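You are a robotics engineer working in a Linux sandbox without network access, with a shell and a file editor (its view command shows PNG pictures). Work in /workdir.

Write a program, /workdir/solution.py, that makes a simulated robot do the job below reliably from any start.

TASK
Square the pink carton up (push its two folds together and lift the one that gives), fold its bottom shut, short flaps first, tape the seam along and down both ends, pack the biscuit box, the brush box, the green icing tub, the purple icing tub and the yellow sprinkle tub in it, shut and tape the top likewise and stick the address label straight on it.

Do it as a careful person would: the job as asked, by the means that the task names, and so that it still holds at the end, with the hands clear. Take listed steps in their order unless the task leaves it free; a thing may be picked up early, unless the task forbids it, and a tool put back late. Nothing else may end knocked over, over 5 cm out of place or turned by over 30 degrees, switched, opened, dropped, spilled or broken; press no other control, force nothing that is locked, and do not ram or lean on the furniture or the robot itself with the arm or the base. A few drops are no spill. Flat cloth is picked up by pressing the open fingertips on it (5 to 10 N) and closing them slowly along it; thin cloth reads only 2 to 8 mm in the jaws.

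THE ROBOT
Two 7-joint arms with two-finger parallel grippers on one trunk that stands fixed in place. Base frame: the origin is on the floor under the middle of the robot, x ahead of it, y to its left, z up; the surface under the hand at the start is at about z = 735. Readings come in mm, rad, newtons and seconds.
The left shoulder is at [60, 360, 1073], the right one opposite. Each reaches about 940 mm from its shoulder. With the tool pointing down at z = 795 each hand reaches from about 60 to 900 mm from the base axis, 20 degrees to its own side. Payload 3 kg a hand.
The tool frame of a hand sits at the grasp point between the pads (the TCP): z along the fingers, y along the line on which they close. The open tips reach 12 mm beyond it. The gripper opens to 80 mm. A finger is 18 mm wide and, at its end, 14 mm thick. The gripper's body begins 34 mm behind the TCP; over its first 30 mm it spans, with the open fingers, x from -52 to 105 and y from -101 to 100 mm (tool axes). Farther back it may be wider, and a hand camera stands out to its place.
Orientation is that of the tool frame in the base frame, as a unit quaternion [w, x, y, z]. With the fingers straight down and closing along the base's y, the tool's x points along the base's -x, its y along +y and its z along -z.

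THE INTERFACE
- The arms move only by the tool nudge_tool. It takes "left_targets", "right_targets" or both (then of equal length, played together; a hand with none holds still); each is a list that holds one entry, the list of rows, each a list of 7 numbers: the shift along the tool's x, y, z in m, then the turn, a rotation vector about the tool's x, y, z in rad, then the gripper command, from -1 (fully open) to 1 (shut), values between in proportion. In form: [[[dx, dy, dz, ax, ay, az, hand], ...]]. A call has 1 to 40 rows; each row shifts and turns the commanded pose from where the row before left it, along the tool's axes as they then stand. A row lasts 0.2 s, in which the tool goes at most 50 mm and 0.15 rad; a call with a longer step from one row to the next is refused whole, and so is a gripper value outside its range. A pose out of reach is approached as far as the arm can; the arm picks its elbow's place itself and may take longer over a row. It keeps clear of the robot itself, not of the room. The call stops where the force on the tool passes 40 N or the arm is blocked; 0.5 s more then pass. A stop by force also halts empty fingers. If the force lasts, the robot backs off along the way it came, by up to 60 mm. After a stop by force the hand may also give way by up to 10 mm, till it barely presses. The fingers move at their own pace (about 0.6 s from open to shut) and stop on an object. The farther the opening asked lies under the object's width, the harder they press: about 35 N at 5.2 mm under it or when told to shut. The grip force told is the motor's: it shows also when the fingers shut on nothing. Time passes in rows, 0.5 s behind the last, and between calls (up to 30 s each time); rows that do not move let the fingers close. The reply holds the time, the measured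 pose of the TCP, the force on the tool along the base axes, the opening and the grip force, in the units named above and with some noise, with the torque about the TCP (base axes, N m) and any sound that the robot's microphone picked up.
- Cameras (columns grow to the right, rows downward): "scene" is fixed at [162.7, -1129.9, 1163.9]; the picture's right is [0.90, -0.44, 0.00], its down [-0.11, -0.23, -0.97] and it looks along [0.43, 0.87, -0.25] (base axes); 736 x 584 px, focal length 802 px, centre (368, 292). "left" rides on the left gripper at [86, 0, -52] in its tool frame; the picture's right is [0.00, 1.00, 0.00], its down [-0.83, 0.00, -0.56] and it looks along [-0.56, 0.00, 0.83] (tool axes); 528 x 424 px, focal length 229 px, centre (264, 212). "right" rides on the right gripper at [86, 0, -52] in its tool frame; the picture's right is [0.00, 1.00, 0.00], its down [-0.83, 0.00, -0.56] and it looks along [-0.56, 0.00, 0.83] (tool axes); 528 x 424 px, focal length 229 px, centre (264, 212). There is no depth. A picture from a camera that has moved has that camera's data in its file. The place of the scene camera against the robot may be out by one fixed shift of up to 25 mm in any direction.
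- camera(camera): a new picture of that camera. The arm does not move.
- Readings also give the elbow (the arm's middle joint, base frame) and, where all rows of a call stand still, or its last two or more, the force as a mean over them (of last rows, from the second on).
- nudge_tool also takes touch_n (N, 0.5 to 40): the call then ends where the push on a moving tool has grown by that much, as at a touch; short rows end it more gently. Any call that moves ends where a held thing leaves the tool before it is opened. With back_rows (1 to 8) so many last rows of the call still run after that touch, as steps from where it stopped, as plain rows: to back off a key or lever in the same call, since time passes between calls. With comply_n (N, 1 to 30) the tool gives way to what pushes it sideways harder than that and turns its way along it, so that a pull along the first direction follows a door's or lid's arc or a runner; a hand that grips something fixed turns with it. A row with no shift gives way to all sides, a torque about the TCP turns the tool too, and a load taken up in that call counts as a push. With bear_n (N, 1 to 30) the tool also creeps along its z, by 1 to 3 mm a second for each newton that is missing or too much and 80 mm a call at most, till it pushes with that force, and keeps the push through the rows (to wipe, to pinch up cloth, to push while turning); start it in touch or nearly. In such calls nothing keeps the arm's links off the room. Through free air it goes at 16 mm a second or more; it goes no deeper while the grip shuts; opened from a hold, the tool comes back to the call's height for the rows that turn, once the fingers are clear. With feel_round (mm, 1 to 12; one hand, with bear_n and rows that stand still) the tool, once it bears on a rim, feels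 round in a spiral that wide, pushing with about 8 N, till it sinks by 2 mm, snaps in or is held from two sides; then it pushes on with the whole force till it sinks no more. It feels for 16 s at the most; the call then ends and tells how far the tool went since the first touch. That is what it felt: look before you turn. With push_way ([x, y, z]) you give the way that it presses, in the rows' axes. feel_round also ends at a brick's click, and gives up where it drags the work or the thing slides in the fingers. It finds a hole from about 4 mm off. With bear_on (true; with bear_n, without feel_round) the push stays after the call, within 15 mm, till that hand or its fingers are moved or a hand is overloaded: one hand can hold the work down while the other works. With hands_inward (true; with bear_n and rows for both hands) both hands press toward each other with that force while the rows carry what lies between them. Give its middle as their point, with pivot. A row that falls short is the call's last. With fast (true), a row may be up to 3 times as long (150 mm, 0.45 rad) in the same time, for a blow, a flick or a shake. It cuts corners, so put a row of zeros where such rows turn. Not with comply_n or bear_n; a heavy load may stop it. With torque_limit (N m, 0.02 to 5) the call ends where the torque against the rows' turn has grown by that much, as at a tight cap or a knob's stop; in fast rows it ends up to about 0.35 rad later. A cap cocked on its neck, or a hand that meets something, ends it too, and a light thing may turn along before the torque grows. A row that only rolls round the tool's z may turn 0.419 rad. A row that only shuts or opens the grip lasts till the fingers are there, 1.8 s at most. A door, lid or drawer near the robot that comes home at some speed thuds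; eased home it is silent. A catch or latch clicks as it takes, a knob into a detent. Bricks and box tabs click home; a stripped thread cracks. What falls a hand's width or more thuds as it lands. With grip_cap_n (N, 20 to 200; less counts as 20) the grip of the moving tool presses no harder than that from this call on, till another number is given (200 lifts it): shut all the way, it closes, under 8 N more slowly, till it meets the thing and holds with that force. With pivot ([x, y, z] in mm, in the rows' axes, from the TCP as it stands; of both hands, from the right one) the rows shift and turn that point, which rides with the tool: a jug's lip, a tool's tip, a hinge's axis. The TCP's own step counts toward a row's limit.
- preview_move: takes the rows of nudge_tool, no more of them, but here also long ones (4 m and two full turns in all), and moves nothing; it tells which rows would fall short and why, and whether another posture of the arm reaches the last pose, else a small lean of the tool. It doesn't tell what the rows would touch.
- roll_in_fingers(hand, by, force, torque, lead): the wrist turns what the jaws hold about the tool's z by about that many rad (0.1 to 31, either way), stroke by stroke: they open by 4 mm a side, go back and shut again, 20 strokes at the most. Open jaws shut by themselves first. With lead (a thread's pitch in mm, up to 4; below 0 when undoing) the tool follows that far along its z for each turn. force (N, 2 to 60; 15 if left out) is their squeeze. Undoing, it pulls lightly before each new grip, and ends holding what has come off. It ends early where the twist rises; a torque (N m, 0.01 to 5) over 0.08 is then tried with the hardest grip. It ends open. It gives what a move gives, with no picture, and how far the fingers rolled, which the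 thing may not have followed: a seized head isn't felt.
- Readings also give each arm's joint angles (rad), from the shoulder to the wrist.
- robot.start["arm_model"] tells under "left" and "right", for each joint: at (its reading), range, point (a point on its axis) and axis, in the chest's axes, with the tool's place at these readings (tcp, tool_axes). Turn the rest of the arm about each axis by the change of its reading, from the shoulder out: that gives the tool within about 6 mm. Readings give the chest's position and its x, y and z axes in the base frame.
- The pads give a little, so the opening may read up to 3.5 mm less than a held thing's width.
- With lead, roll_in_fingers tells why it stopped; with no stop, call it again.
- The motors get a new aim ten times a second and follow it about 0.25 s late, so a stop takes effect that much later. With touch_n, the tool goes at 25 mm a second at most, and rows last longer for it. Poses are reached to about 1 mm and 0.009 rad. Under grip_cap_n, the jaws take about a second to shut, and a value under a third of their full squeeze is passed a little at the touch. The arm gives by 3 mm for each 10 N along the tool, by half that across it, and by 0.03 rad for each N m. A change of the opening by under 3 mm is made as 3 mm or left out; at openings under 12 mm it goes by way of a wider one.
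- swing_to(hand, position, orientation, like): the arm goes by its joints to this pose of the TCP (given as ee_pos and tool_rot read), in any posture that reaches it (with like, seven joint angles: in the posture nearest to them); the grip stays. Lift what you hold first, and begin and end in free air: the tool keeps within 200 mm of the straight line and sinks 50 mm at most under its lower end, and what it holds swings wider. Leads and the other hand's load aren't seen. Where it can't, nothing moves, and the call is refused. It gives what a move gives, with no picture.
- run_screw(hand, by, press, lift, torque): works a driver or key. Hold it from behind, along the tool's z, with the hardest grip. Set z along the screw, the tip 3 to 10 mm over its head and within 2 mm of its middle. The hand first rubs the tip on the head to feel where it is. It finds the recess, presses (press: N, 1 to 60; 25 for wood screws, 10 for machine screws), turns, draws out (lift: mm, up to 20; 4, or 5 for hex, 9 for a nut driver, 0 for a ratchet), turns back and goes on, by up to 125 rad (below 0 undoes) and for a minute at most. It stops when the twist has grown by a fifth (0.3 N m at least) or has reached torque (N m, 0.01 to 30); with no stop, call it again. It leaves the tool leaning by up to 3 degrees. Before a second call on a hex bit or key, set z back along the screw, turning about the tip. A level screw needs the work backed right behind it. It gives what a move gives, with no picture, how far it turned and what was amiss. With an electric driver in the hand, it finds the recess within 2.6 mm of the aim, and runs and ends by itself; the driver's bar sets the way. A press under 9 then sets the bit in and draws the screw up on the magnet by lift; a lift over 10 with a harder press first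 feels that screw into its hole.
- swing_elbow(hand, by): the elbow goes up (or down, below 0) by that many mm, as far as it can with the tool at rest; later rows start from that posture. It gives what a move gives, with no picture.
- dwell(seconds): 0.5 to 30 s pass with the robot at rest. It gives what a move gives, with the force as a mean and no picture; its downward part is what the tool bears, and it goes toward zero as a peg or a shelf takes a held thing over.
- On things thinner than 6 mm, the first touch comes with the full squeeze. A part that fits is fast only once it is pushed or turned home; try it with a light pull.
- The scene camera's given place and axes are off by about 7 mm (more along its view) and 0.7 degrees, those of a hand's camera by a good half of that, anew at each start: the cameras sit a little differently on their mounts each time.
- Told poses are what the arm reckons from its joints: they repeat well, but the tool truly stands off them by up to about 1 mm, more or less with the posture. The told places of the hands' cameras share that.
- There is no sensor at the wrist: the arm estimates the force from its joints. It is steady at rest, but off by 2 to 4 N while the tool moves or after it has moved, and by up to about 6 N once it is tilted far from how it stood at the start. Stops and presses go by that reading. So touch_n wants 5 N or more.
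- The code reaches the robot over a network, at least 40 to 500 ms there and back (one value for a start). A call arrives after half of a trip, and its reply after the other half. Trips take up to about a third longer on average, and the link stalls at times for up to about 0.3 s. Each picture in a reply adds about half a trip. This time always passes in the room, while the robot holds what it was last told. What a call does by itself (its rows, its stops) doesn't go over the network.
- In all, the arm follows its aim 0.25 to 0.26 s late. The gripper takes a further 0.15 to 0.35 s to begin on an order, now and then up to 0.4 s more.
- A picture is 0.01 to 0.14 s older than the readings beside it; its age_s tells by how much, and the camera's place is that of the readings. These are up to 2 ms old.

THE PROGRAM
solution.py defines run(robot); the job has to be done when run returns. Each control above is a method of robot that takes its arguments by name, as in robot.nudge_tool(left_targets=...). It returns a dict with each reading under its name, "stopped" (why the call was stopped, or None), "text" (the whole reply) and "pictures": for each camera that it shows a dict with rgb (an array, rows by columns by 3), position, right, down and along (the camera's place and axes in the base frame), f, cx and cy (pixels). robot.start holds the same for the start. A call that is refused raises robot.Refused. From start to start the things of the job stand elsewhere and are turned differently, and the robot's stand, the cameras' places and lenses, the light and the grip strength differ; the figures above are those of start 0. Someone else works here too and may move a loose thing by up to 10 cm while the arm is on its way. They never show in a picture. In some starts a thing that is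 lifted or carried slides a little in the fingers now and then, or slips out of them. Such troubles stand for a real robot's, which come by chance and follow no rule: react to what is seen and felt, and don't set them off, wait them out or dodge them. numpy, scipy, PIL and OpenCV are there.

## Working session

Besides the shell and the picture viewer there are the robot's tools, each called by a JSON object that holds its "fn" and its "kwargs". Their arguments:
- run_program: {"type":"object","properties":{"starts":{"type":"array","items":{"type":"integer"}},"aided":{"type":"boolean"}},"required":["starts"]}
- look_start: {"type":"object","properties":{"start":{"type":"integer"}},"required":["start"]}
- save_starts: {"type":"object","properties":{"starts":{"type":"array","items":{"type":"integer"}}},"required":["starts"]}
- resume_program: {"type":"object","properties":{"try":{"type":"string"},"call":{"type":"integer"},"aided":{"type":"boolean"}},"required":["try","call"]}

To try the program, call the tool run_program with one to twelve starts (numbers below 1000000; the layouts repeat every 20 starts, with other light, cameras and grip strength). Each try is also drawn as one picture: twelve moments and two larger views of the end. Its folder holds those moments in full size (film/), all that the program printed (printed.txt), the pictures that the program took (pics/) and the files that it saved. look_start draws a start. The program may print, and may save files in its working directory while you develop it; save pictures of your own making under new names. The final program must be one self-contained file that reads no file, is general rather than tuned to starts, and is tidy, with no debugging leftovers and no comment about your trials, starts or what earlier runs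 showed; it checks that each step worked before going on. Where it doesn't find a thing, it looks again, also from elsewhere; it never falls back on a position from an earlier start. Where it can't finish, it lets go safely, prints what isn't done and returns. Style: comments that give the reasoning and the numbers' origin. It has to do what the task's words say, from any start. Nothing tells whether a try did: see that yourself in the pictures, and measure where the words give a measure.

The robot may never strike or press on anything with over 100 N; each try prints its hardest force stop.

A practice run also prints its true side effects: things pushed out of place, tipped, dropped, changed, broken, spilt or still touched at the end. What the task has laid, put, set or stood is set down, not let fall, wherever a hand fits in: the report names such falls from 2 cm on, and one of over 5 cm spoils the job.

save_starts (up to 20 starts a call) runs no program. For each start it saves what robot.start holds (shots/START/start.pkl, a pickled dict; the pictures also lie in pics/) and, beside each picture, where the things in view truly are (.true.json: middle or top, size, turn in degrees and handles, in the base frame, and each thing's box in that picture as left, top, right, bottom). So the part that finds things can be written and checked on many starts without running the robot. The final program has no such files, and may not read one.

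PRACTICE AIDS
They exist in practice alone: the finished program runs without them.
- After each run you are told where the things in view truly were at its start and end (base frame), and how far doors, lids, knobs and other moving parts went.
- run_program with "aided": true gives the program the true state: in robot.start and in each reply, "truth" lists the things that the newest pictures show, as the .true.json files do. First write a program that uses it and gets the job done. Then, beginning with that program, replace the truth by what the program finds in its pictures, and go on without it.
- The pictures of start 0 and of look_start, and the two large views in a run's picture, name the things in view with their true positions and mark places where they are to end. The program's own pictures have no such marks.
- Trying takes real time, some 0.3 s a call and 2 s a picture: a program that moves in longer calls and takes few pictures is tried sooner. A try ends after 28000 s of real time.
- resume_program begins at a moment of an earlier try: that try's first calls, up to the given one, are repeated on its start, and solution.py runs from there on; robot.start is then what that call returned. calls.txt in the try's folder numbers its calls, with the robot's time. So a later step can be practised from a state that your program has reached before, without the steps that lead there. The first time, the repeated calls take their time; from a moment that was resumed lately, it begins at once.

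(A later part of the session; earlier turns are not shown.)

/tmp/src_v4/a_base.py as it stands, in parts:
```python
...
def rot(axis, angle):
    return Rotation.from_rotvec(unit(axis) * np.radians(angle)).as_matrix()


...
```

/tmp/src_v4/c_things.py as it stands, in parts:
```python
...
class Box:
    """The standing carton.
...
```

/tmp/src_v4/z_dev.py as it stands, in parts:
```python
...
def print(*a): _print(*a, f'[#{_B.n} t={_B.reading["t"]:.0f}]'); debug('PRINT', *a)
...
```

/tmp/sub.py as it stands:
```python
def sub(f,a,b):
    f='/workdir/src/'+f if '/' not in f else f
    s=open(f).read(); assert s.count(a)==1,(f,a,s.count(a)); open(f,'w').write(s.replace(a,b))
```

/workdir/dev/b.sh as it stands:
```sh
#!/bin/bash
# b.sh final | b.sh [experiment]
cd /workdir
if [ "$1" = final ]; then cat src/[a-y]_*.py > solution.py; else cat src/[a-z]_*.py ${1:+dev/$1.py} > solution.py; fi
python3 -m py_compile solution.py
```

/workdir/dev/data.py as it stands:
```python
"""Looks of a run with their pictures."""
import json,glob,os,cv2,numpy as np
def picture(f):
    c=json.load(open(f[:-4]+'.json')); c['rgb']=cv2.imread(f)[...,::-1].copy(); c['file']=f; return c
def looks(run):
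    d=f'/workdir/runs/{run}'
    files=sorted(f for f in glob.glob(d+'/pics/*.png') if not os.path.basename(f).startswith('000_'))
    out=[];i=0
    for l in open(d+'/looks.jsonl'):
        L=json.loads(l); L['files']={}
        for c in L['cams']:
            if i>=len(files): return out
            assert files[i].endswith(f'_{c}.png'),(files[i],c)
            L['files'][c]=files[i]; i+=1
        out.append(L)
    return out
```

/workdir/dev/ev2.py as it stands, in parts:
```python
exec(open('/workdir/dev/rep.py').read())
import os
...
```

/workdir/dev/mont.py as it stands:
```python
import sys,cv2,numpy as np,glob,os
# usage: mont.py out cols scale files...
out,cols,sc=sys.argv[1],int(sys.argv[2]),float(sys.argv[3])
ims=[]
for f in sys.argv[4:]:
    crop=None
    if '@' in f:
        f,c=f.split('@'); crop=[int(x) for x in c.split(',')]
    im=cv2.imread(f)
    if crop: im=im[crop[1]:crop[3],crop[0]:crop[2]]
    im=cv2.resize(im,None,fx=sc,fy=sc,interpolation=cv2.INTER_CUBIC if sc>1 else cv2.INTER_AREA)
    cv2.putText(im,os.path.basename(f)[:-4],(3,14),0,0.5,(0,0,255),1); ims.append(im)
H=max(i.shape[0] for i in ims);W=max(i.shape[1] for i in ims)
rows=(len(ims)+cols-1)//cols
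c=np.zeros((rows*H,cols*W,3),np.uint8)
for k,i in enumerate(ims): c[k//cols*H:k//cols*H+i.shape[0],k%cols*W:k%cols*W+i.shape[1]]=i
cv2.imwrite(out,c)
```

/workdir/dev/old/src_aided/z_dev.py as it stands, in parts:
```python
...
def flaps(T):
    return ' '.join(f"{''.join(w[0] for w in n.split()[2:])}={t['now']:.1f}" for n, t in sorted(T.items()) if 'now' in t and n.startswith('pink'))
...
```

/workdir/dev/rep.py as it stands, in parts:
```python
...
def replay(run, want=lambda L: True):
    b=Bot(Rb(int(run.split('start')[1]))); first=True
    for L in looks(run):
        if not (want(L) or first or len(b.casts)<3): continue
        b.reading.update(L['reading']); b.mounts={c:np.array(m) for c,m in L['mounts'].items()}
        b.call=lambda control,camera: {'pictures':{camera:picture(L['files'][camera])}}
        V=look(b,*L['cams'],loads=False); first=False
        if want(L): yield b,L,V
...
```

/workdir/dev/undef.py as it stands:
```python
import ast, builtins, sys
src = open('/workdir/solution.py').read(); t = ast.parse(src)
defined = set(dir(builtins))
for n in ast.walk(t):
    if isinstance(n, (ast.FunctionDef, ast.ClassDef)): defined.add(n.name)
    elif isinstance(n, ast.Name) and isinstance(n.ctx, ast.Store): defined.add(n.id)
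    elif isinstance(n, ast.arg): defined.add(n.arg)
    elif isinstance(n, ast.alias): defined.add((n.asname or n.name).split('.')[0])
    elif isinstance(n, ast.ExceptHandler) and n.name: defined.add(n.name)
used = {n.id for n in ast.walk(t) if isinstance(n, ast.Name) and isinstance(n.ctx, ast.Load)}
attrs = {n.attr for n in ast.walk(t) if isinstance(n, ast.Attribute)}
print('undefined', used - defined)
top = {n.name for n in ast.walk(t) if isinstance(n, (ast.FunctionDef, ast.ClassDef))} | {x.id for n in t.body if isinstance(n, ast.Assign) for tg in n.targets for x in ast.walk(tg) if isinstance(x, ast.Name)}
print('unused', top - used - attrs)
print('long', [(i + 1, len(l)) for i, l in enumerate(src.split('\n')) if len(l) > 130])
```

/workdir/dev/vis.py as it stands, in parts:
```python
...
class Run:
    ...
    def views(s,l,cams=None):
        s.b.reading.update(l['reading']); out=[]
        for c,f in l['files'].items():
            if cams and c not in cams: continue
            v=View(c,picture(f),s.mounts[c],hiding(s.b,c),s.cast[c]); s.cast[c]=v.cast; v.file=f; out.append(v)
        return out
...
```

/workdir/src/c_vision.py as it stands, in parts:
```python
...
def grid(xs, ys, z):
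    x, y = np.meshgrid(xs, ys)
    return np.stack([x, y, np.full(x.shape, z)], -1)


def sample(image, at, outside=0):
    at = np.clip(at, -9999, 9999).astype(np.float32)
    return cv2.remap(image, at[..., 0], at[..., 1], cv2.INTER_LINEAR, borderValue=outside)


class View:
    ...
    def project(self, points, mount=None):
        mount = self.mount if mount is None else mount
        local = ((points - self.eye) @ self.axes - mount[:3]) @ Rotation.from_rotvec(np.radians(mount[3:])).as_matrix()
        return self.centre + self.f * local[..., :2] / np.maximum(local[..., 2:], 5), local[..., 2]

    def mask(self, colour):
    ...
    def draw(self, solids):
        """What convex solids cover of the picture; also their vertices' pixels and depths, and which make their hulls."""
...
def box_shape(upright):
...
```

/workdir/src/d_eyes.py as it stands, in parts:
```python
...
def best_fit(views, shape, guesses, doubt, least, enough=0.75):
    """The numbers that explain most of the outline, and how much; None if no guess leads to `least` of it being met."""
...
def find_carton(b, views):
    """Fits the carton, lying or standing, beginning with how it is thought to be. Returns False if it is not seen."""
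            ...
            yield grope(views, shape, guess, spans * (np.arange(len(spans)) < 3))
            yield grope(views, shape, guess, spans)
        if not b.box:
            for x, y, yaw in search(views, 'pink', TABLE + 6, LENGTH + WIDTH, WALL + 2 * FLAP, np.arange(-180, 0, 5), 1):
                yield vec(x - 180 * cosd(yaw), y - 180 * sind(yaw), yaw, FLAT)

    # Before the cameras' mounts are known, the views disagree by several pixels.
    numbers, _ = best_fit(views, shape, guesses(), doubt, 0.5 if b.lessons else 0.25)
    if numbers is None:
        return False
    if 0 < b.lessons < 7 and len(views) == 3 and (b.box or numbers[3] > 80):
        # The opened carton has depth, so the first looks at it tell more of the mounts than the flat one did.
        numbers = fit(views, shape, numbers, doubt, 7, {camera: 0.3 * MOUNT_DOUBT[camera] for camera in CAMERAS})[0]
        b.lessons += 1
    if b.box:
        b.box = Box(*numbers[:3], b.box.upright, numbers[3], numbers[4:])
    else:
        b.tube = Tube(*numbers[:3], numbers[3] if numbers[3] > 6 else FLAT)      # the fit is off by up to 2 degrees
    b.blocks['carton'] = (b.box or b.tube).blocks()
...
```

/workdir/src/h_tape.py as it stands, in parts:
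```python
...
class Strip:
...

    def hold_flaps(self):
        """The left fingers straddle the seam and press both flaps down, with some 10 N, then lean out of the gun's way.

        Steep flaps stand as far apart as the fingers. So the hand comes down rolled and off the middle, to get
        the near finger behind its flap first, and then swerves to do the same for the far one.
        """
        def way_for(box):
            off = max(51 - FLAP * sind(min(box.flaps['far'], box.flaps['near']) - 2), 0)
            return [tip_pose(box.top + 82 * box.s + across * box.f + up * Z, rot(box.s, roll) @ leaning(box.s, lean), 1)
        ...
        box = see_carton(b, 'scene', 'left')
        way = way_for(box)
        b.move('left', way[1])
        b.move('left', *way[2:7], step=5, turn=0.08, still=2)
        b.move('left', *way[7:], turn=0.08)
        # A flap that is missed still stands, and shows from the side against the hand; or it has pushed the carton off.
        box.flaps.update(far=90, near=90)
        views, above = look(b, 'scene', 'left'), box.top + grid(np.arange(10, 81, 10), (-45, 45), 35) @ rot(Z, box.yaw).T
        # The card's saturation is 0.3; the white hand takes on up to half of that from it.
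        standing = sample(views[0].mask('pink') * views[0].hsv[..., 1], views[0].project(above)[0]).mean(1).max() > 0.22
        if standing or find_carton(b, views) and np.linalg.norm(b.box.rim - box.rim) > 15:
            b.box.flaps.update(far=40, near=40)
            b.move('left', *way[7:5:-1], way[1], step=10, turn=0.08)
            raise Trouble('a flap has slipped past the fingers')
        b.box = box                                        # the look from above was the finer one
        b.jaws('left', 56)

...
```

View /tmp/m.png

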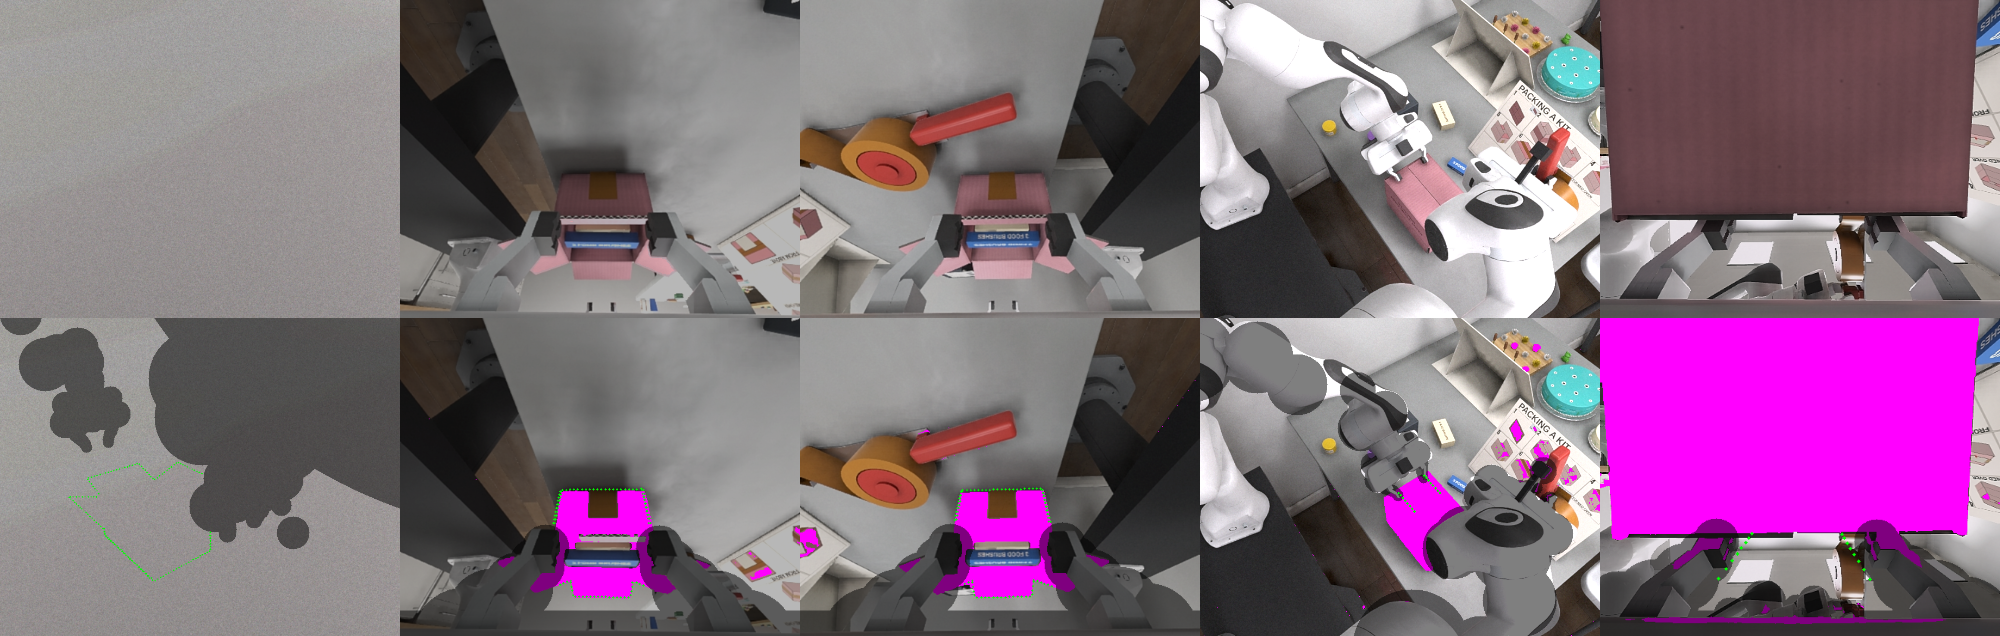

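```bash
cd /workdir; cat > /tmp/ed7.py <<'E'
exec(open('/tmp/sub.py').read())
sub('d_eyes.py', '''    if numbers is None:
        return False
    if 0 < b.lessons''', '''    if numbers is None and guess is not None and len(views) > 1:       # an arm may stand right before the scene camera
        numbers, _ = best_fit(views[1:], shape, [guess], doubt, 0.65)
    if numbers is None:
        return False
    if 0 < b.lessons''')
sub('h_tape.py', '''        # The card's saturation is 0.3; the white hand takes on up to half of that from it.
        standing = sample(views[0].mask('pink') * views[0].hsv[..., 1], views[0].project(above)[0]).mean(1).max() > 0.22
''', '''        # The card's saturation is 0.3; the white hand takes on up to half of that. From high up the shut top shows there too.
        scene = views[0]
        beyond = 1 - cv2.dilate(scene.draw(box_shape(box.upright)(box.numbers(), scene.eye)['pink'])[0], np.ones((7, 7)))
        standing = sample(beyond * scene.mask('pink') * scene.hsv[..., 1], scene.project(above)[0]).mean(1).max() > 0.22
''')
E
python3 /tmp/ed7.py; grep -a "carton None" runs/102_*/log.txt runs/098_*/log.txt | cut -c1-110 | grep -v start459 | head -20; cat > /tmp/g6.py <<'E'
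exec(open('/workdir/dev/rep.py').read())
import re,glob
for run in sys.argv[1:]:
    log=open(f'/workdir/runs/{run}/log.txt',errors='ignore').read()
    fits={int(m[1]):(None if m[2]=='None' else np.array(m[2].strip('[]').split(),float)) for m in re.finditer(r'#(\d+) carton (None|\[[^\]]*\])',log)}
    Ls=list(looks(run)); top=min([L['n'] for L in Ls if 'over' in L['step']]+[999])
    want={L['n'] for L in Ls if L['kind']=='hold_flaps' or (L['n'] in fits and fits[L['n']] is None)}
    k=0
    for b,L,V in replay(run, lambda L: L['n'] in want):
        prev=[fits[n] for n in sorted(fits) if n<L['n'] and fits[n] is not None][-1]
        if len(prev)<8: continue
        up=L['n']>top+25; b.box=box=Box(*prev[:3],up,prev[3],prev[4:]); b.lessons=7
        if L['kind']=='hold_flaps':
            box.flaps.update(far=90,near=90); scene=V[0]
            above=box.top + grid(np.arange(10, 81, 10), (-45, 45), 35) @ rot(Z, box.yaw).T
            beyond = 1 - cv2.dilate(scene.draw(box_shape(box.upright)(box.numbers(), scene.eye)['pink'])[0], np.ones((7, 7)))
            at=scene.project(above)[0]
            print(run,L['n'],'hold',sample(scene.mask('pink')*scene.hsv[...,1],at).mean(1).round(2).tolist(),'->',round(float(sample(beyond*scene.mask('pink')*scene.hsv[...,1],at).mean(1).max()),2),'open',sample(beyond,at).mean(1).round(1).tolist())
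        if L['n'] in fits and fits[L['n']] is None:
            ok=find_carton(b,V); print(run,L['n'],L['kind'],ok,(b.box.numbers()-box.numbers()).round())
        k+=1
        if k>=3: break
E
(OMP_NUM_THREADS=1 python3 /tmp/g6.py 102_start459 102_start451 102_start452 102_start453 102_start454 102_start455 > /tmp/o1 2>&1 & OMP_NUM_THREADS=1 python3 /tmp/g6.py 102_start462 102_start456 102_start458 102_start460 102_start461 > /tmp/o2 2>&1; wait); cat /tmp/o1 /tmp/o2 | sed 's/0000000[0-9]*//g; s/9999999[0-9]*/9/g' | cut -c1-150
```

```text
runs/098_start446/log.txt:   #476 carton None 0.50/111 0.50/111 0.50/111
102_start459 128 hold [0.0, 0.05] -> 0.01 open [1.0, 0.699999988079071]
102_start459 431 see_carton True [ 1.  1.  0. -0.  0. -1. -3. -4.]
102_start459 443 see_carton True [ 1. -1. -1. -0. -1.  0. -0. -3.]
102_start451 154 hold [0.0, 0.029] -> 0.03 open [1.0, 1.0]
102_start451 480 hold [0.0, 0.0] -> 0.0 open [1.0, 1.0]
102_start452 118 hold [0.0, 0.05999999865889549] -> 0.06 open [1.0, 1.0]
102_start452 466 hold [0.0, 0.05] -> 0.05 open [1.0, 1.0]
102_start453 118 hold [0.0, 0.1] -> 0.1 open [1.0, 1.0]
102_start453 455 hold [0.0, 0.07999999821186066] -> 0.08 open [1.0, 1.0]
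102_start454 150 hold [0.019, 0.009] -> 0.02 open [1.0, 1.0]
102_start454 516 hold [0.0, 0.0] -> 0.0 open [1.0, 1.0]
102_start455 127 hold [0.0, 0.0] -> 0.0 open [1.0, 1.0]
102_start455 446 hold [0.0, 0.0] -> 0.0 open [1.0, 1.0]
102_start462 134 hold [0.23000000417232513, 0.23999999463558197] -> 0.0 open [0.0, 0.0]
102_start462 173 hold [0.23000000417232513, 0.25] -> 0.0 open [0.0, 0.0]
102_start462 212 hold [0.23000000417232513, 0.23999999463558197] -> 0.0 open [0.0, 0.0]
102_start456 119 hold [0.0, 0.0] -> 0.0 open [1.0, 1.0]
102_start456 451 hold [0.019, 0.029] -> 0.0 open [0.800000011920929, 0.800000011920929]
102_start458 127 hold [0.0, 0.109] -> 0.11 open [1.0, 1.0]
102_start458 416 hold [0.0, 0.029] -> 0.03 open [1.0, 1.0]
102_start460 119 hold [0.0, 0.0] -> 0.0 open [1.0, 1.0]
102_start460 442 hold [0.009, 0.009] -> 0.01 open [1.0, 1.0]
102_start461 127 hold [0.0, 0.0] -> 0.0 open [1.0, 1.0]
102_start461 437 hold [0.019, 0.009] -> 0.02 open [1.0, 1.0]
```

```bash
cd /workdir; ls runs/102_start457/film; grep -a -n "camera" runs/102_start457/calls.txt | sed -n '/^15[0-9]/p' | head -5; python3 - <<'E'
exec(open('/workdir/dev/data.py').read())
Ls=[L for L in looks('102_start457') if 150<=L['n']<=160]
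print([(L['n'],L['files']) for L in Ls])
import subprocess
fs=[f for L in Ls for c,f in L['files'].items() if c!='left']
subprocess.run(['python3','/workdir/dev/mont.py','/tmp/m.png','3','0.8',*fs])
E
dev/b.sh; python3 dev/undef.py | head -2; OMP_NUM_THREADS=1 timeout 250 python3 dev/fake.py 3:0 | grep -v "^==" | tail -3; dev/b.sh final; python3 dev/undef.py; cp solution.py dev/final_v5.py
```

```text
00_0s.png
01_40s.png
02_92s.png
03_141s.png
04_241s.png
05_326s.png
06_382s.png
07_437s.png
08_527s.png
09_588s.png
10_651s.png
11_661s.png
150:150 267.5 s camera
151:151 267.6 s camera
157:157 282.8 s camera
158:158 282.9 s camera
159:159 283.1 s camera
[(151, {'scene': '/workdir/runs/102_start457/pics/174_scene.png', 'left': '/workdir/runs/102_start457/pics/175_left.png'}), (158, {'scene': '/workdir/runs/102_start457/pics/182_scene.png', 'left': '/workdir/runs/102_start457/pics/183_left.png', 'right': '/workdir/runs/102_start457/pics/184_right.png'})]
undefined set()
unused {'__init__', '_'}
LAYOUT 3
The carton is packed, taped and labelled.
undefined set()
unused {'__init__'}
long []
```

View /tmp/m.png

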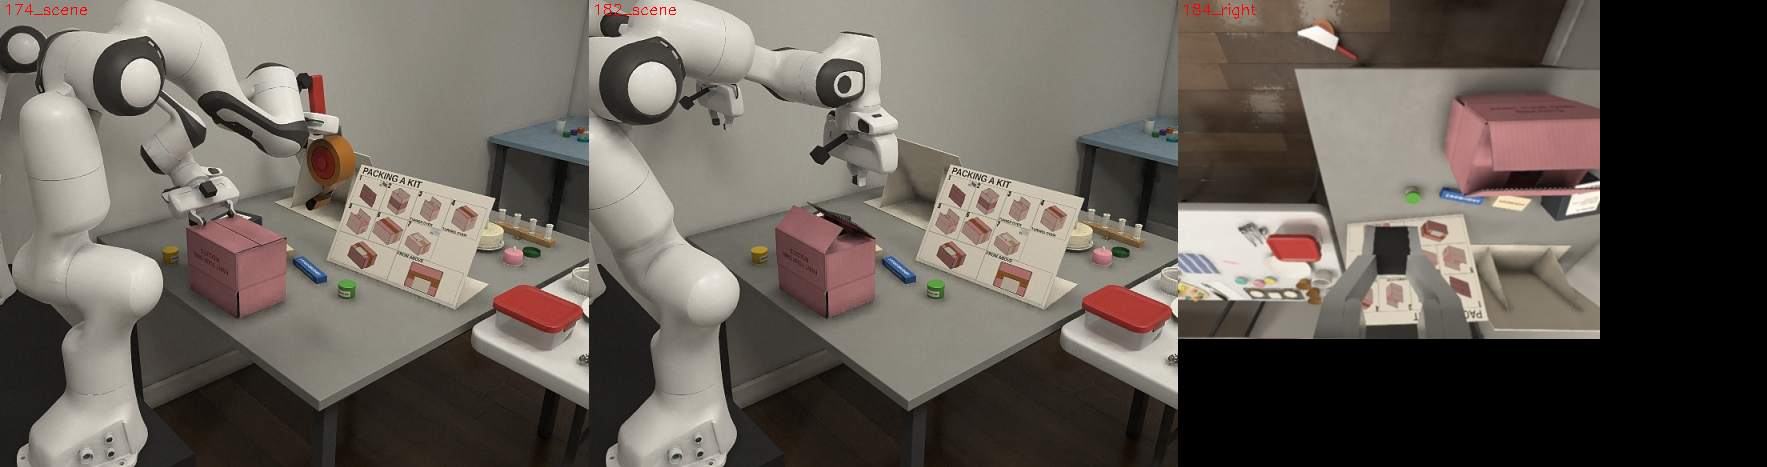

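{"fn": "run_program", "kwargs": {"starts": [459,462,463,464,465,466,467,468,469,470,471,472]}}

```text
start 459: the program ran to its end; ended at 1035 s after 597 calls; force stops 0; side effects: none; picture: runs/103_start459/film.png
truly, at the start (base frame, mm): pink carton middle [490.0, 55.0, 737.0], turned -81.0 degrees; biscuit box middle [749.0, 94.0, 752.0], turned 101.0 degrees; pink carton inside top [446.0, 48.0, 813.0], turned -81.0 degrees; brush box middle [660.0, 215.0, 745.0], turned 176.0 degrees; green icing tub middle [748.0, -41.0, 753.0], turned 87.0 degrees; purple icing tub middle [398.0, 285.0, 753.0], turned -175.0 degrees; yellow sprinkle tub middle [519.0, 216.0, 753.0], turned -54.0 degrees; address label middle [601.0, 340.0, 810.0], turned -76.0 degrees; label feeder middle [626.0, 346.0, 772.0], turned -76.0 degrees; pink carton back top flap middle [602.0, -79.0, 746.0], turned to 0.0 degrees (shut 90.0, open 0.0); red tape gun middle [561.0, -263.0, 764.0], turned 16.0 degrees; pink carton back wall middle [514.0, -93.0, 746.0], turned to 178.0 degrees (shut 90.0, open 0.0); pink carton right wall middle [519.0, -123.0, 739.0], turned to 2.0 degrees (shut 90.0, open 0.0); pink carton back bottom flap middle [426.0, -107.0, 746.0], turned to 0.0 degrees (shut 90.0, open 0.0); pink carton right bottom flap middle [435.0, -136.0, 739.0], turned to -0.0 degrees (shut 90.0, open 0.0); pink carton front top flap middle [578.0, 69.0, 737.0], turned to 0.0 degrees (shut 90.0, open 0.0)
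truly, at the end (base frame, mm): pink carton middle [518.0, -43.0, 787.0], turned -94.0 degrees; address label middle [475.0, -35.0, 840.0], turned 177.0 degrees; pink carton right top flap middle [435.0, -110.0, 831.0], turned to 94.2 degrees (shut 90.0, open 0.0); pink carton right wall middle [434.0, -148.0, 787.0], turned to 87.5 degrees (shut 90.0, open 0.0); red tape gun middle [568.0, -259.0, 764.0], turned 16.0 degrees; pink carton front top flap middle [480.0, -41.0, 838.0], turned to 90.4 degrees (shut 90.0, open 0.0); label feeder middle [626.0, 346.0, 772.0], turned -76.0 degrees; pink carton back top flap middle [402.0, -42.0, 838.0], turned to 90.1 degrees (shut 90.0, open 0.0); pink carton left top flap middle [447.0, 27.0, 831.0], turned to 94.3 degrees (shut 90.0, open 0.0); pink carton left wall middle [448.0, 65.0, 787.0], turned to 87.5 degrees (shut 90.0, open 0.0)
truly, parts that move: pink carton back top flap turns from 90 (shut) to 0 (open) degrees: 0 at the start, -123.5 to 90.4 on the way, 90.1 at the end; pink carton back wall turns from 90 (shut) to 0 (open) degrees: 178 at the start, 45 to 178 on the way, 92.5 at the end; pink carton right wall turns from 90 (shut) to 0 (open) degrees: 2 at the start, 2 to 135 on the way, 87.5 at the end; pink carton back bottom flap turns from 90 (shut) to 0 (open) degrees: 0 at the start, -99.4 to 90.4 on the way, 90.1 at the end; pink carton right bottom flap turns from 90 (shut) to 0 (open) degrees: -0 at the start, -0 to 153.4 on the way, 89.7 at the end; pink carton front top flap turns from 90 (shut) to 0 (open) degrees: 0 at the start, -120.7 to 90.4 on the way, 90.4 at the end; pink carton left top flap turns from 90 (shut) to 0 (open) degrees: 0 at the start, -124.1 to 156.7 on the way, 94.3 at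 the end; pink carton left wall turns from 90 (shut) to 0 (open) degrees: 2 at the start, 2 to 135 on the way, 87.5 at the end
While packing the yellow sprinkle tub: the yellow sprinkle tub is not between the fingers.
While packing the biscuit box: the biscuit box has slipped out of the hand.
The carton is packed, taped and labelled.

start 462: the program ran to its end; ended at 666 s after 306 calls; force stops 0; side effects: parcel gun on the floor; picture: runs/103_start462/film.png
truly, at the start (base frame, mm): pink carton middle [515.0, 115.0, 737.0], turned -90.0 degrees; biscuit box middle [782.0, 221.0, 752.0], turned -108.0 degrees; pink carton inside top [470.0, 115.0, 813.0], turned -90.0 degrees; brush box middle [704.0, -9.0, 745.0], turned -72.0 degrees; green icing tub middle [723.0, -145.0, 753.0], turned 170.0 degrees; purple icing tub middle [518.0, 286.0, 753.0], turned -159.0 degrees; yellow sprinkle tub middle [407.0, 414.0, 753.0], turned -58.0 degrees; address label middle [630.0, 345.0, 810.0], turned -90.0 degrees; label feeder middle [656.0, 345.0, 772.0], turned -90.0 degrees; red tape gun middle [554.0, -286.0, 764.0], turned 10.0 degrees; pink carton left wall middle [515.0, 145.0, 743.0], turned to 2.0 degrees (shut 90.0, open 0.0); pink carton left bottom flap middle [430.0, 145.0, 743.0], turned to 0.0 degrees (shut 90.0, open 0.0); pink carton left top flap middle [600.0, 145.0, 743.0], turned to 0.0 degrees (shut 90.0, open 0.0)
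truly, at the end (base frame, mm): pink carton middle [428.0, -42.0, 861.0], turned -84.0 degrees; biscuit box middle [782.0, 221.0, 752.0], turned -108.0 degrees; pink carton inside top [505.0, -34.0, 906.0], turned -84.0 degrees; brush box middle [704.0, -9.0, 745.0], turned -72.0 degrees; green icing tub middle [723.0, -145.0, 753.0], turned 170.0 degrees; purple icing tub middle [518.0, 286.0, 753.0], turned -159.0 degrees; yellow sprinkle tub middle [407.0, 414.0, 753.0], turned -58.0 degrees; address label middle [630.0, 345.0, 810.0], turned -90.0 degrees; pink carton right bottom flap middle [513.0, -104.0, 907.0], turned to 91.7 degrees (shut 90.0, open 0.0); pink carton right wall middle [516.0, -142.0, 861.0], turned to 88.6 degrees (shut 90.0, open 0.0); pink carton front bottom flap middle [457.0, -39.0, 937.0], turned to 49.3 degrees (shut 90.0, open 0.0); pink carton back bottom flap middle [553.0, -33.0, 937.0], turned to 49.0 degrees (shut 90.0, open 0.0); pink carton left bottom flap middle [497.0, 32.0, 907.0], turned to 91.3 degrees (shut 90.0, open 0.0); pink carton left wall middle [494.0, 70.0, 861.0], turned to 88.6 degrees (shut 90.0, open 0.0); pink carton right top flap middle [516.0, -142.0, 777.0], turned to 0.1 degrees (shut 90.0, open 0.0); pink carton back wall middle [581.0, -30.0, 861.0], turned to 91.4 degrees (shut 90.0, open 0.0)
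truly, parts that move: pink carton left wall turns from 90 (shut) to 0 (open) degrees: 2 at the start, 2 to 135 on the way, 88.6 at the end; pink carton left bottom flap turns from 90 (shut) to 0 (open) degrees: 0 at the start, 0 to 151.7 on the way, 91.3 at the end; pink carton left top flap turns from 90 (shut) to 0 (open) degrees: 0 at the start, 0 to 0 on the way, 0 at the end; pink carton front bottom flap turns from 90 (shut) to 0 (open) degrees: 0 at the start, -100.8 to 90.4 on the way, 49.3 at the end; pink carton front top flap turns from 90 (shut) to 0 (open) degrees: 0 at the start, -0.1 to 1 on the way, 0.8 at the end; pink carton back wall turns from 90 (shut) to 0 (open) degrees: 178 at the start, 45 to 178 on the way, 91.4 at the end; pink carton right wall turns from 90 (shut) to 0 (open) degrees: 2 at the start, 2 to 89.7 on the way, 88.6 at the end; pink carton right bottom flap turns from 90 (shut) to 0 (open) degrees: -0 at the start, -0 to 152.2 on the way, 91.7 at the end
While taping the bottom: the tape gun has slipped out of the hand.
While taping the bottom: the tape gun is not seen.
While taping the bottom: the tape gun is not seen.
While taping the bottom: the tape gun is not seen.
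While taping the bottom: the tape gun is not seen.
While taping the bottom: the tape gun is not seen.
While taping the bottom: the tape gun is not seen.
While taping the bottom: the tape gun is not seen.
Not done: taping the bottom, turning the carton over, opening its top out, packing the green icing tub, packing the purple icing tub, packing the yellow sprinkle tub, packing the biscuit box, packing the brush box, folding the top shut, taping the top, sticking the label on.

start 463: the program ran to its end; ended at 1005 s after 600 calls; force stops 0; side effects: none; picture: runs/103_start463/film.png
truly, at the start (base frame, mm): pink carton middle [575.0, 47.0, 737.0], turned -108.0 degrees; biscuit box middle [782.0, 119.0, 752.0], turned 71.0 degrees; pink carton inside top [532.0, 61.0, 813.0], turned -108.0 degrees; brush box middle [743.0, -155.0, 745.0], turned -101.0 degrees; green icing tub middle [659.0, -251.0, 753.0], turned -113.0 degrees; purple icing tub middle [681.0, 390.0, 753.0], turned -175.0 degrees; yellow sprinkle tub middle [529.0, 249.0, 753.0], turned 26.0 degrees; address label middle [728.0, 269.0, 810.0], turned -99.0 degrees; pink carton back top flap middle [614.0, -123.0, 746.0], turned to 0.0 degrees (shut 90.0, open 0.0); pink carton back wall middle [529.0, -96.0, 746.0], turned to 178.0 degrees (shut 90.0, open 0.0); pink carton right top flap middle [601.0, -150.0, 739.0], turned to -0.0 degrees (shut 90.0, open 0.0); pink carton right wall middle [520.0, -125.0, 739.0], turned to 2.0 degrees (shut 90.0, open 0.0); pink carton front top flap middle [659.0, 20.0, 737.0], turned to 0.0 degrees (shut 90.0, open 0.0); pink carton back bottom flap middle [445.0, -69.0, 746.0], turned to 0.0 degrees (shut 90.0, open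 0.0); pink carton left top flap middle [665.0, 50.0, 743.0], turned to 0.0 degrees (shut 90.0, open 0.0); pink carton right bottom flap middle [439.0, -99.0, 739.0], turned to -0.0 degrees (shut 90.0, open 0.0)
truly, at the end (base frame, mm): pink carton middle [592.0, -34.0, 787.0], turned -92.0 degrees; address label middle [553.0, -34.0, 840.0], turned 177.0 degrees; pink carton right top flap middle [511.0, -102.0, 831.0], turned to 95.0 degrees (shut 90.0, open 0.0); pink carton right wall middle [510.0, -140.0, 787.0], turned to 88.0 degrees (shut 90.0, open 0.0); pink carton back top flap middle [476.0, -34.0, 838.0], turned to 90.1 degrees (shut 90.0, open 0.0); pink carton left top flap middle [519.0, 35.0, 833.0], turned to 92.0 degrees (shut 90.0, open 0.0); pink carton front top flap middle [554.0, -33.0, 838.0], turned to 90.3 degrees (shut 90.0, open 0.0); red tape gun middle [603.0, -384.0, 764.0], turned 4.0 degrees; pink carton left wall middle [519.0, 73.0, 787.0], turned to 88.0 degrees (shut 90.0, open 0.0); pink carton back wall middle [438.0, -33.0, 787.0], turned to 92.0 degrees (shut 90.0, open 0.0)
truly, parts that move: pink carton back top flap turns from 90 (shut) to 0 (open) degrees: 0 at the start, -123.5 to 90.5 on the way, 90.1 at the end; pink carton back wall turns from 90 (shut) to 0 (open) degrees: 178 at the start, 45 to 178 on the way, 92 at the end; pink carton right top flap turns from 90 (shut) to 0 (open) degrees: -0 at the start, -123 to 157.8 on the way, 95 at the end; pink carton right wall turns from 90 (shut) to 0 (open) degrees: 2 at the start, 2 to 135 on the way, 88 at the end; pink carton front top flap turns from 90 (shut) to 0 (open) degrees: 0 at the start, -120.5 to 90.3 on the way, 90.3 at the end; pink carton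 back bottom flap turns from 90 (shut) to 0 (open) degrees: 0 at the start, -98.8 to 90.3 on the way, 90 at the end; pink carton left top flap turns from 90 (shut) to 0 (open) degrees: 0 at the start, -122.3 to 153.5 on the way, 92 at the end; pink carton right bottom flap turns from 90 (shut) to 0 (open) degrees: -0 at the start, -0 to 152.1 on the way, 89.7 at the end
The carton is packed, taped and labelled.

start 464: the program ran to its end; ended at 1052 s after 569 calls; force stops 0; side effects: none; picture: runs/103_start464/film.png
truly, at the start (base frame, mm): pink carton middle [505.0, 48.0, 737.0], turned -88.0 degrees; biscuit box middle [765.0, 119.0, 752.0], turned -30.0 degrees; pink carton inside top [460.0, 46.0, 813.0], turned -88.0 degrees; brush box middle [735.0, -85.0, 745.0], turned -105.0 degrees; green icing tub middle [747.0, -213.0, 753.0], turned -69.0 degrees; purple icing tub middle [537.0, 416.0, 753.0], turned -84.0 degrees; yellow sprinkle tub middle [409.0, 281.0, 753.0], turned -60.0 degrees; address label middle [744.0, 262.0, 810.0], turned -62.0 degrees; pink carton back top flap middle [600.0, -98.0, 746.0], turned to 0.0 degrees (shut 90.0, open 0.0); pink carton right top flap middle [597.0, -128.0, 739.0], turned to -0.0 degrees (shut 90.0, open 0.0); red tape gun middle [541.0, -348.0, 764.0], turned 9.0 degrees; pink carton right wall middle [513.0, -132.0, 739.0], turned to 2.0 degrees (shut 90.0, open 0.0); pink carton back wall middle [511.0, -102.0, 746.0], turned to 178.0 degrees (shut 90.0, open 0.0); carton leaflet middle [914.0, -165.0, 868.0], turned -87.0 degrees; label feeder middle [767.0, 274.0, 772.0], turned -62.0 degrees; pink carton left wall middle [504.0, 78.0, 743.0], turned to 2.0 degrees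 (shut 90.0, open 0.0)
truly, at the end (base frame, mm): pink carton middle [574.0, -31.0, 787.0], turned -92.0 degrees; address label middle [533.0, -22.0, 840.0], turned 178.0 degrees; pink carton right top flap middle [494.0, -99.0, 832.0], turned to 93.7 degrees (shut 90.0, open 0.0); pink carton right wall middle [493.0, -137.0, 787.0], turned to 88.8 degrees (shut 90.0, open 0.0); red tape gun middle [548.0, -350.0, 764.0], turned 10.0 degrees; pink carton left top flap middle [500.0, 39.0, 831.0], turned to 95.4 degrees (shut 90.0, open 0.0); pink carton back top flap middle [458.0, -30.0, 838.0], turned to 90.1 degrees (shut 90.0, open 0.0); pink carton front top flap middle [536.0, -30.0, 838.0], turned to 90.5 degrees (shut 90.0, open 0.0); pink carton left wall middle [501.0, 77.0, 787.0], turned to 88.8 degrees (shut 90.0, open 0.0); pink carton back wall middle [420.0, -29.0, 787.0], turned to 91.2 degrees (shut 90.0, open 0.0)
truly, parts that move: pink carton back top flap turns from 90 (shut) to 0 (open) degrees: 0 at the start, -124.1 to 90.5 on the way, 90.1 at the end; pink carton right top flap turns from 90 (shut) to 0 (open) degrees: -0 at the start, -122.4 to 155.6 on the way, 93.7 at the end; pink carton right wall turns from 90 (shut) to 0 (open) degrees: 2 at the start, 2 to 135 on the way, 88.8 at the end; pink carton back wall turns from 90 (shut) to 0 (open) degrees: 178 at the start, 45 to 178 on the way, 91.2 at the end; pink carton left wall turns from 90 (shut) to 0 (open) degrees: 2 at the start, 2 to 135 on the way, 88.8 at the end; pink carton right bottom flap turns from 90 (shut) to 0 (open) degrees: -0 at the start, -0 to 150.8 on the way, 89.7 at the end; pink carton back bottom flap turns from 90 (shut) to 0 (open) degrees: 0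 at the start, -99 to 90.4 on the way, 90 at the end; pink carton left bottom flap turns from 90 (shut) to 0 (open) degrees: 0 at the start, 0 to 152.2 on the way, 89.7 at the end
The carton is packed, taped and labelled.

start 465: the program ran to its end; ended at 1580 s after 724 calls; force stops 0; side effects: none; picture: runs/103_start465/film.png
truly, at the start (base frame, mm): pink carton middle [582.0, 13.0, 737.0], turned -93.0 degrees; biscuit box middle [791.0, 117.0, 752.0], turned 52.0 degrees; pink carton inside top [538.0, 15.0, 813.0], turned -93.0 degrees; brush box middle [781.0, -80.0, 745.0], turned -85.0 degrees; green icing tub middle [745.0, -205.0, 753.0], turned -90.0 degrees; purple icing tub middle [542.0, 406.0, 753.0], turned -15.0 degrees; yellow sprinkle tub middle [443.0, 236.0, 753.0], turned -104.0 degrees; address label middle [642.0, 274.0, 810.0], turned -82.0 degrees; label feeder middle [668.0, 278.0, 772.0], turned -82.0 degrees; pink carton left bottom flap middle [499.0, 47.0, 743.0], turned to 0.0 degrees (shut 90.0, open 0.0); pink carton left wall middle [584.0, 43.0, 743.0], turned to 2.0 degrees (shut 90.0, open 0.0); pink carton left top flap middle [669.0, 39.0, 743.0], turned to 0.0 degrees (shut 90.0, open 0.0); pink carton front bottom flap middle [494.0, 17.0, 737.0], turned to 0.0 degrees (shut 90.0, open 0.0); red tape gun middle [593.0, -317.0, 764.0], turned 4.0 degrees; pink carton front top flap middle [671.0, 9.0, 737.0], turned to 0.0 degrees (shut 90.0, open 0.0)
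truly, at the end (base frame, mm): pink carton middle [587.0, -45.0, 787.0], turned -93.0 degrees; address label middle [548.0, -37.0, 840.0], turned 177.0 degrees; pink carton right top flap middle [506.0, -113.0, 831.0], turned to 94.4 degrees (shut 90.0, open 0.0); pink carton right wall middle [506.0, -151.0, 787.0], turned to 87.6 degrees (shut 90.0, open 0.0); pink carton back top flap middle [472.0, -46.0, 838.0], turned to 89.9 degrees (shut 90.0, open 0.0); red tape gun middle [592.0, -324.0, 764.0], turned 5.0 degrees; pink carton front top flap middle [549.0, -43.0, 838.0], turned to 90.4 degrees (shut 90.0, open 0.0); label feeder middle [668.0, 278.0, 772.0], turned -82.0 degrees; pink carton left top flap middle [515.0, 24.0, 831.0], turned to 94.8 degrees (shut 90.0, open 0.0); pink carton left wall middle [515.0, 62.0, 787.0], turned to 87.6 degrees (shut 90.0, open 0.0); pink carton back wall middle [434.0, -44.0, 787.0], turned to 92.4 degrees (shut 90.0, open 0.0)
truly, parts that move: pink carton left bottom flap turns from 90 (shut) to 0 (open) degrees: 0 at the start, 0 to 153.5 on the way, 89.7 at the end; pink carton left wall turns from 90 (shut) to 0 (open) degrees: 2 at the start, 2 to 135 on the way, 87.6 at the end; pink carton left top flap turns from 90 (shut) to 0 (open) degrees: 0 at the start, -125.1 to 157.1 on the way, 94.8 at the end; pink carton front bottom flap turns from 90 (shut) to 0 (open) degrees: 0 at the start, -101.6 to 90.4 on the way, 90 at the end; pink carton front top flap turns from 90 (shut) to 0 (open) degrees: 0 at the start, -120.2 to 90.4 on the way, 90.4 at the end; pink carton right bottom flap turns from 90 (shut) to 0 (open) degrees: -0 at the start, -0 to 153 on the way, 89.7 at the end; pink carton back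 bottom flap turns from 90 (shut) to 0 (open) degrees: 0 at the start, -100.2 to 90.4 on the way, 90 at the end; pink carton right wall turns from 90 (shut) to 0 (open) degrees: 2 at the start, 2 to 135 on the way, 87.6 at the end
While taping the bottom: the tape gun has slipped out of the hand.
While taping the bottom: the fingers meet something beside the handle.
While packing the brush box: the hand meets something above the brush box.
While packing the brush box: the hand meets something above the brush box.
The carton is packed, taped and labelled.

start 466: the program ran to its end; ended at 1128 s after 658 calls; force stops 8, the hardest at 54 N; side effects: none; picture: runs/103_start466/film.png
truly, at the start (base frame, mm): pink carton middle [400.0, 35.0, 737.0], turned -95.0 degrees; biscuit box middle [680.0, 30.0, 752.0], turned -112.0 degrees; pink carton inside top [356.0, 39.0, 813.0], turned -95.0 degrees; brush box middle [573.0, -107.0, 745.0], turned 69.0 degrees; green icing tub middle [527.0, -233.0, 753.0], turned -3.0 degrees; purple icing tub middle [413.0, 226.0, 753.0], turned -148.0 degrees; yellow sprinkle tub middle [327.0, 216.0, 753.0], turned -175.0 degrees; address label middle [560.0, 237.0, 810.0], turned -67.0 degrees; label feeder middle [584.0, 248.0, 772.0], turned -67.0 degrees; pink carton back top flap middle [475.0, -122.0, 746.0], turned to 0.0 degrees (shut 90.0, open 0.0); pink carton right top flap middle [468.0, -152.0, 739.0], turned to -0.0 degrees (shut 90.0, open 0.0); pink carton left top flap middle [487.0, 57.0, 743.0], turned to 0.0 degrees (shut 90.0, open 0.0); carton leaflet middle [808.0, -269.0, 868.0], turned -80.0 degrees; pink carton left wall middle [403.0, 65.0, 743.0], turned to 2.0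 degrees (shut 90.0, open 0.0); pink carton front top flap middle [488.0, 27.0, 737.0], turned to 0.0 degrees (shut 90.0, open 0.0); pink carton back wall middle [387.0, -114.0, 746.0], turned to 178.0 degrees (shut 90.0, open 0.0)
truly, at the end (base frame, mm): pink carton middle [541.0, 136.0, 787.0], turned -65.0 degrees; biscuit box middle [503.0, 44.0, 795.0], turned 27.0 degrees; pink carton inside top [472.0, 103.0, 743.0], turned -65.0 degrees; brush box middle [497.0, 42.0, 822.0], turned -149.0 degrees; green icing tub middle [537.0, 50.0, 760.0], turned 165.0 degrees; purple icing tub middle [466.0, 13.0, 760.0], turned 113.0 degrees; yellow sprinkle tub middle [477.0, 95.0, 757.0], turned 46.0 degrees; address label middle [560.0, 237.0, 810.0], turned -67.0 degrees; pink carton left top flap middle [411.0, 230.0, 847.0], turned to -70.7 degrees (shut 90.0, open 0.0); pink carton front top flap middle [574.0, 151.0, 851.0], turned to -70.4 degrees (shut 90.0, open 0.0); pink carton left wall middle [427.0, 198.0, 787.0], turned to 88.4 degrees (shut 90.0, open 0.0); label feeder middle [584.0, 248.0, 772.0], turned -67.0 degrees; red tape gun middle [477.0, -390.0, 764.0], turned 12.0 degrees; pink carton back top flap middle [371.0, 51.0, 850.0], turned to -71.6 degrees (shut 90.0, open 0.0); pink carton right top flap middle [534.0, -28.0, 846.0], turned to -71.1 degrees (shut 90.0, open 0.0); pink carton left bottom flap middle [444.0, 164.0, 740.0], turned to 89.8 degrees (shut 90.0, open 0.0)
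truly, parts that move: pink carton back top flap turns from 90 (shut) to 0 (open) degrees: 0 at the start, -124.4 to 1.6 on the way, -71.6 at the end; pink carton right top flap turns from 90 (shut) to 0 (open) degrees: -0 at the start, -123.5 to -0 on the way, -71.1 at the end; pink carton left top flap turns from 90 (shut) to 0 (open) degrees: 0 at the start, -124.3 to 0 on the way, -70.7 at the end; pink carton left wall turns from 90 (shut) to 0 (open) degrees: 2 at the start, 2 to 135 on the way, 88.4 at the end; pink carton front top flap turns from 90 (shut) to 0 (open) degrees: 0 at the start, -123.4 to 0.6 on the way, -70.4 at the end; pink carton back wall turns from 90 (shut) to 0 (open) degrees: 178 at the start, 45 to 178 on the way, 91.6 at the end; pink carton right wall turns from 90 (shut) to 0 (open) degrees: 2 at the start, 2 to 135 on the way, 88.4 at the end; pink carton left bottom flap turns from 90 (shut) to 0 (open) degrees: 0 at the start, 0 to 153.2 on the way, 89.8 at the end
While packing the purple icing tub: the purple icing tub has slipped out of the hand.
While packing the brush box: the brush box has been moved.
While folding the top shut: stopped in row 7 (right hand): the force on the tool passed its limit at 44 N (the readings are from after the stop); the commanded pose is now the measured one.
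While folding the top shut: stopped in row 7 (right hand): the force on the tool passed its limit at 48 N (the readings are from after the stop); the commanded pose is now the measured one.
While folding the top shut: stopped in row 7 (right hand): the force on the tool passed its limit at 45 N (the readings are from after the stop); the commanded pose is now the measured one.
While folding the top shut: stopped in row 7 (right hand): the force on the tool passed its limit at 45 N (the readings are from after the stop); the commanded pose is now the measured one.
While folding the top shut: stopped in row 7 (right hand): the force on the tool passed its limit at 54 N (the readings are from after the stop); the commanded pose is now the measured one.
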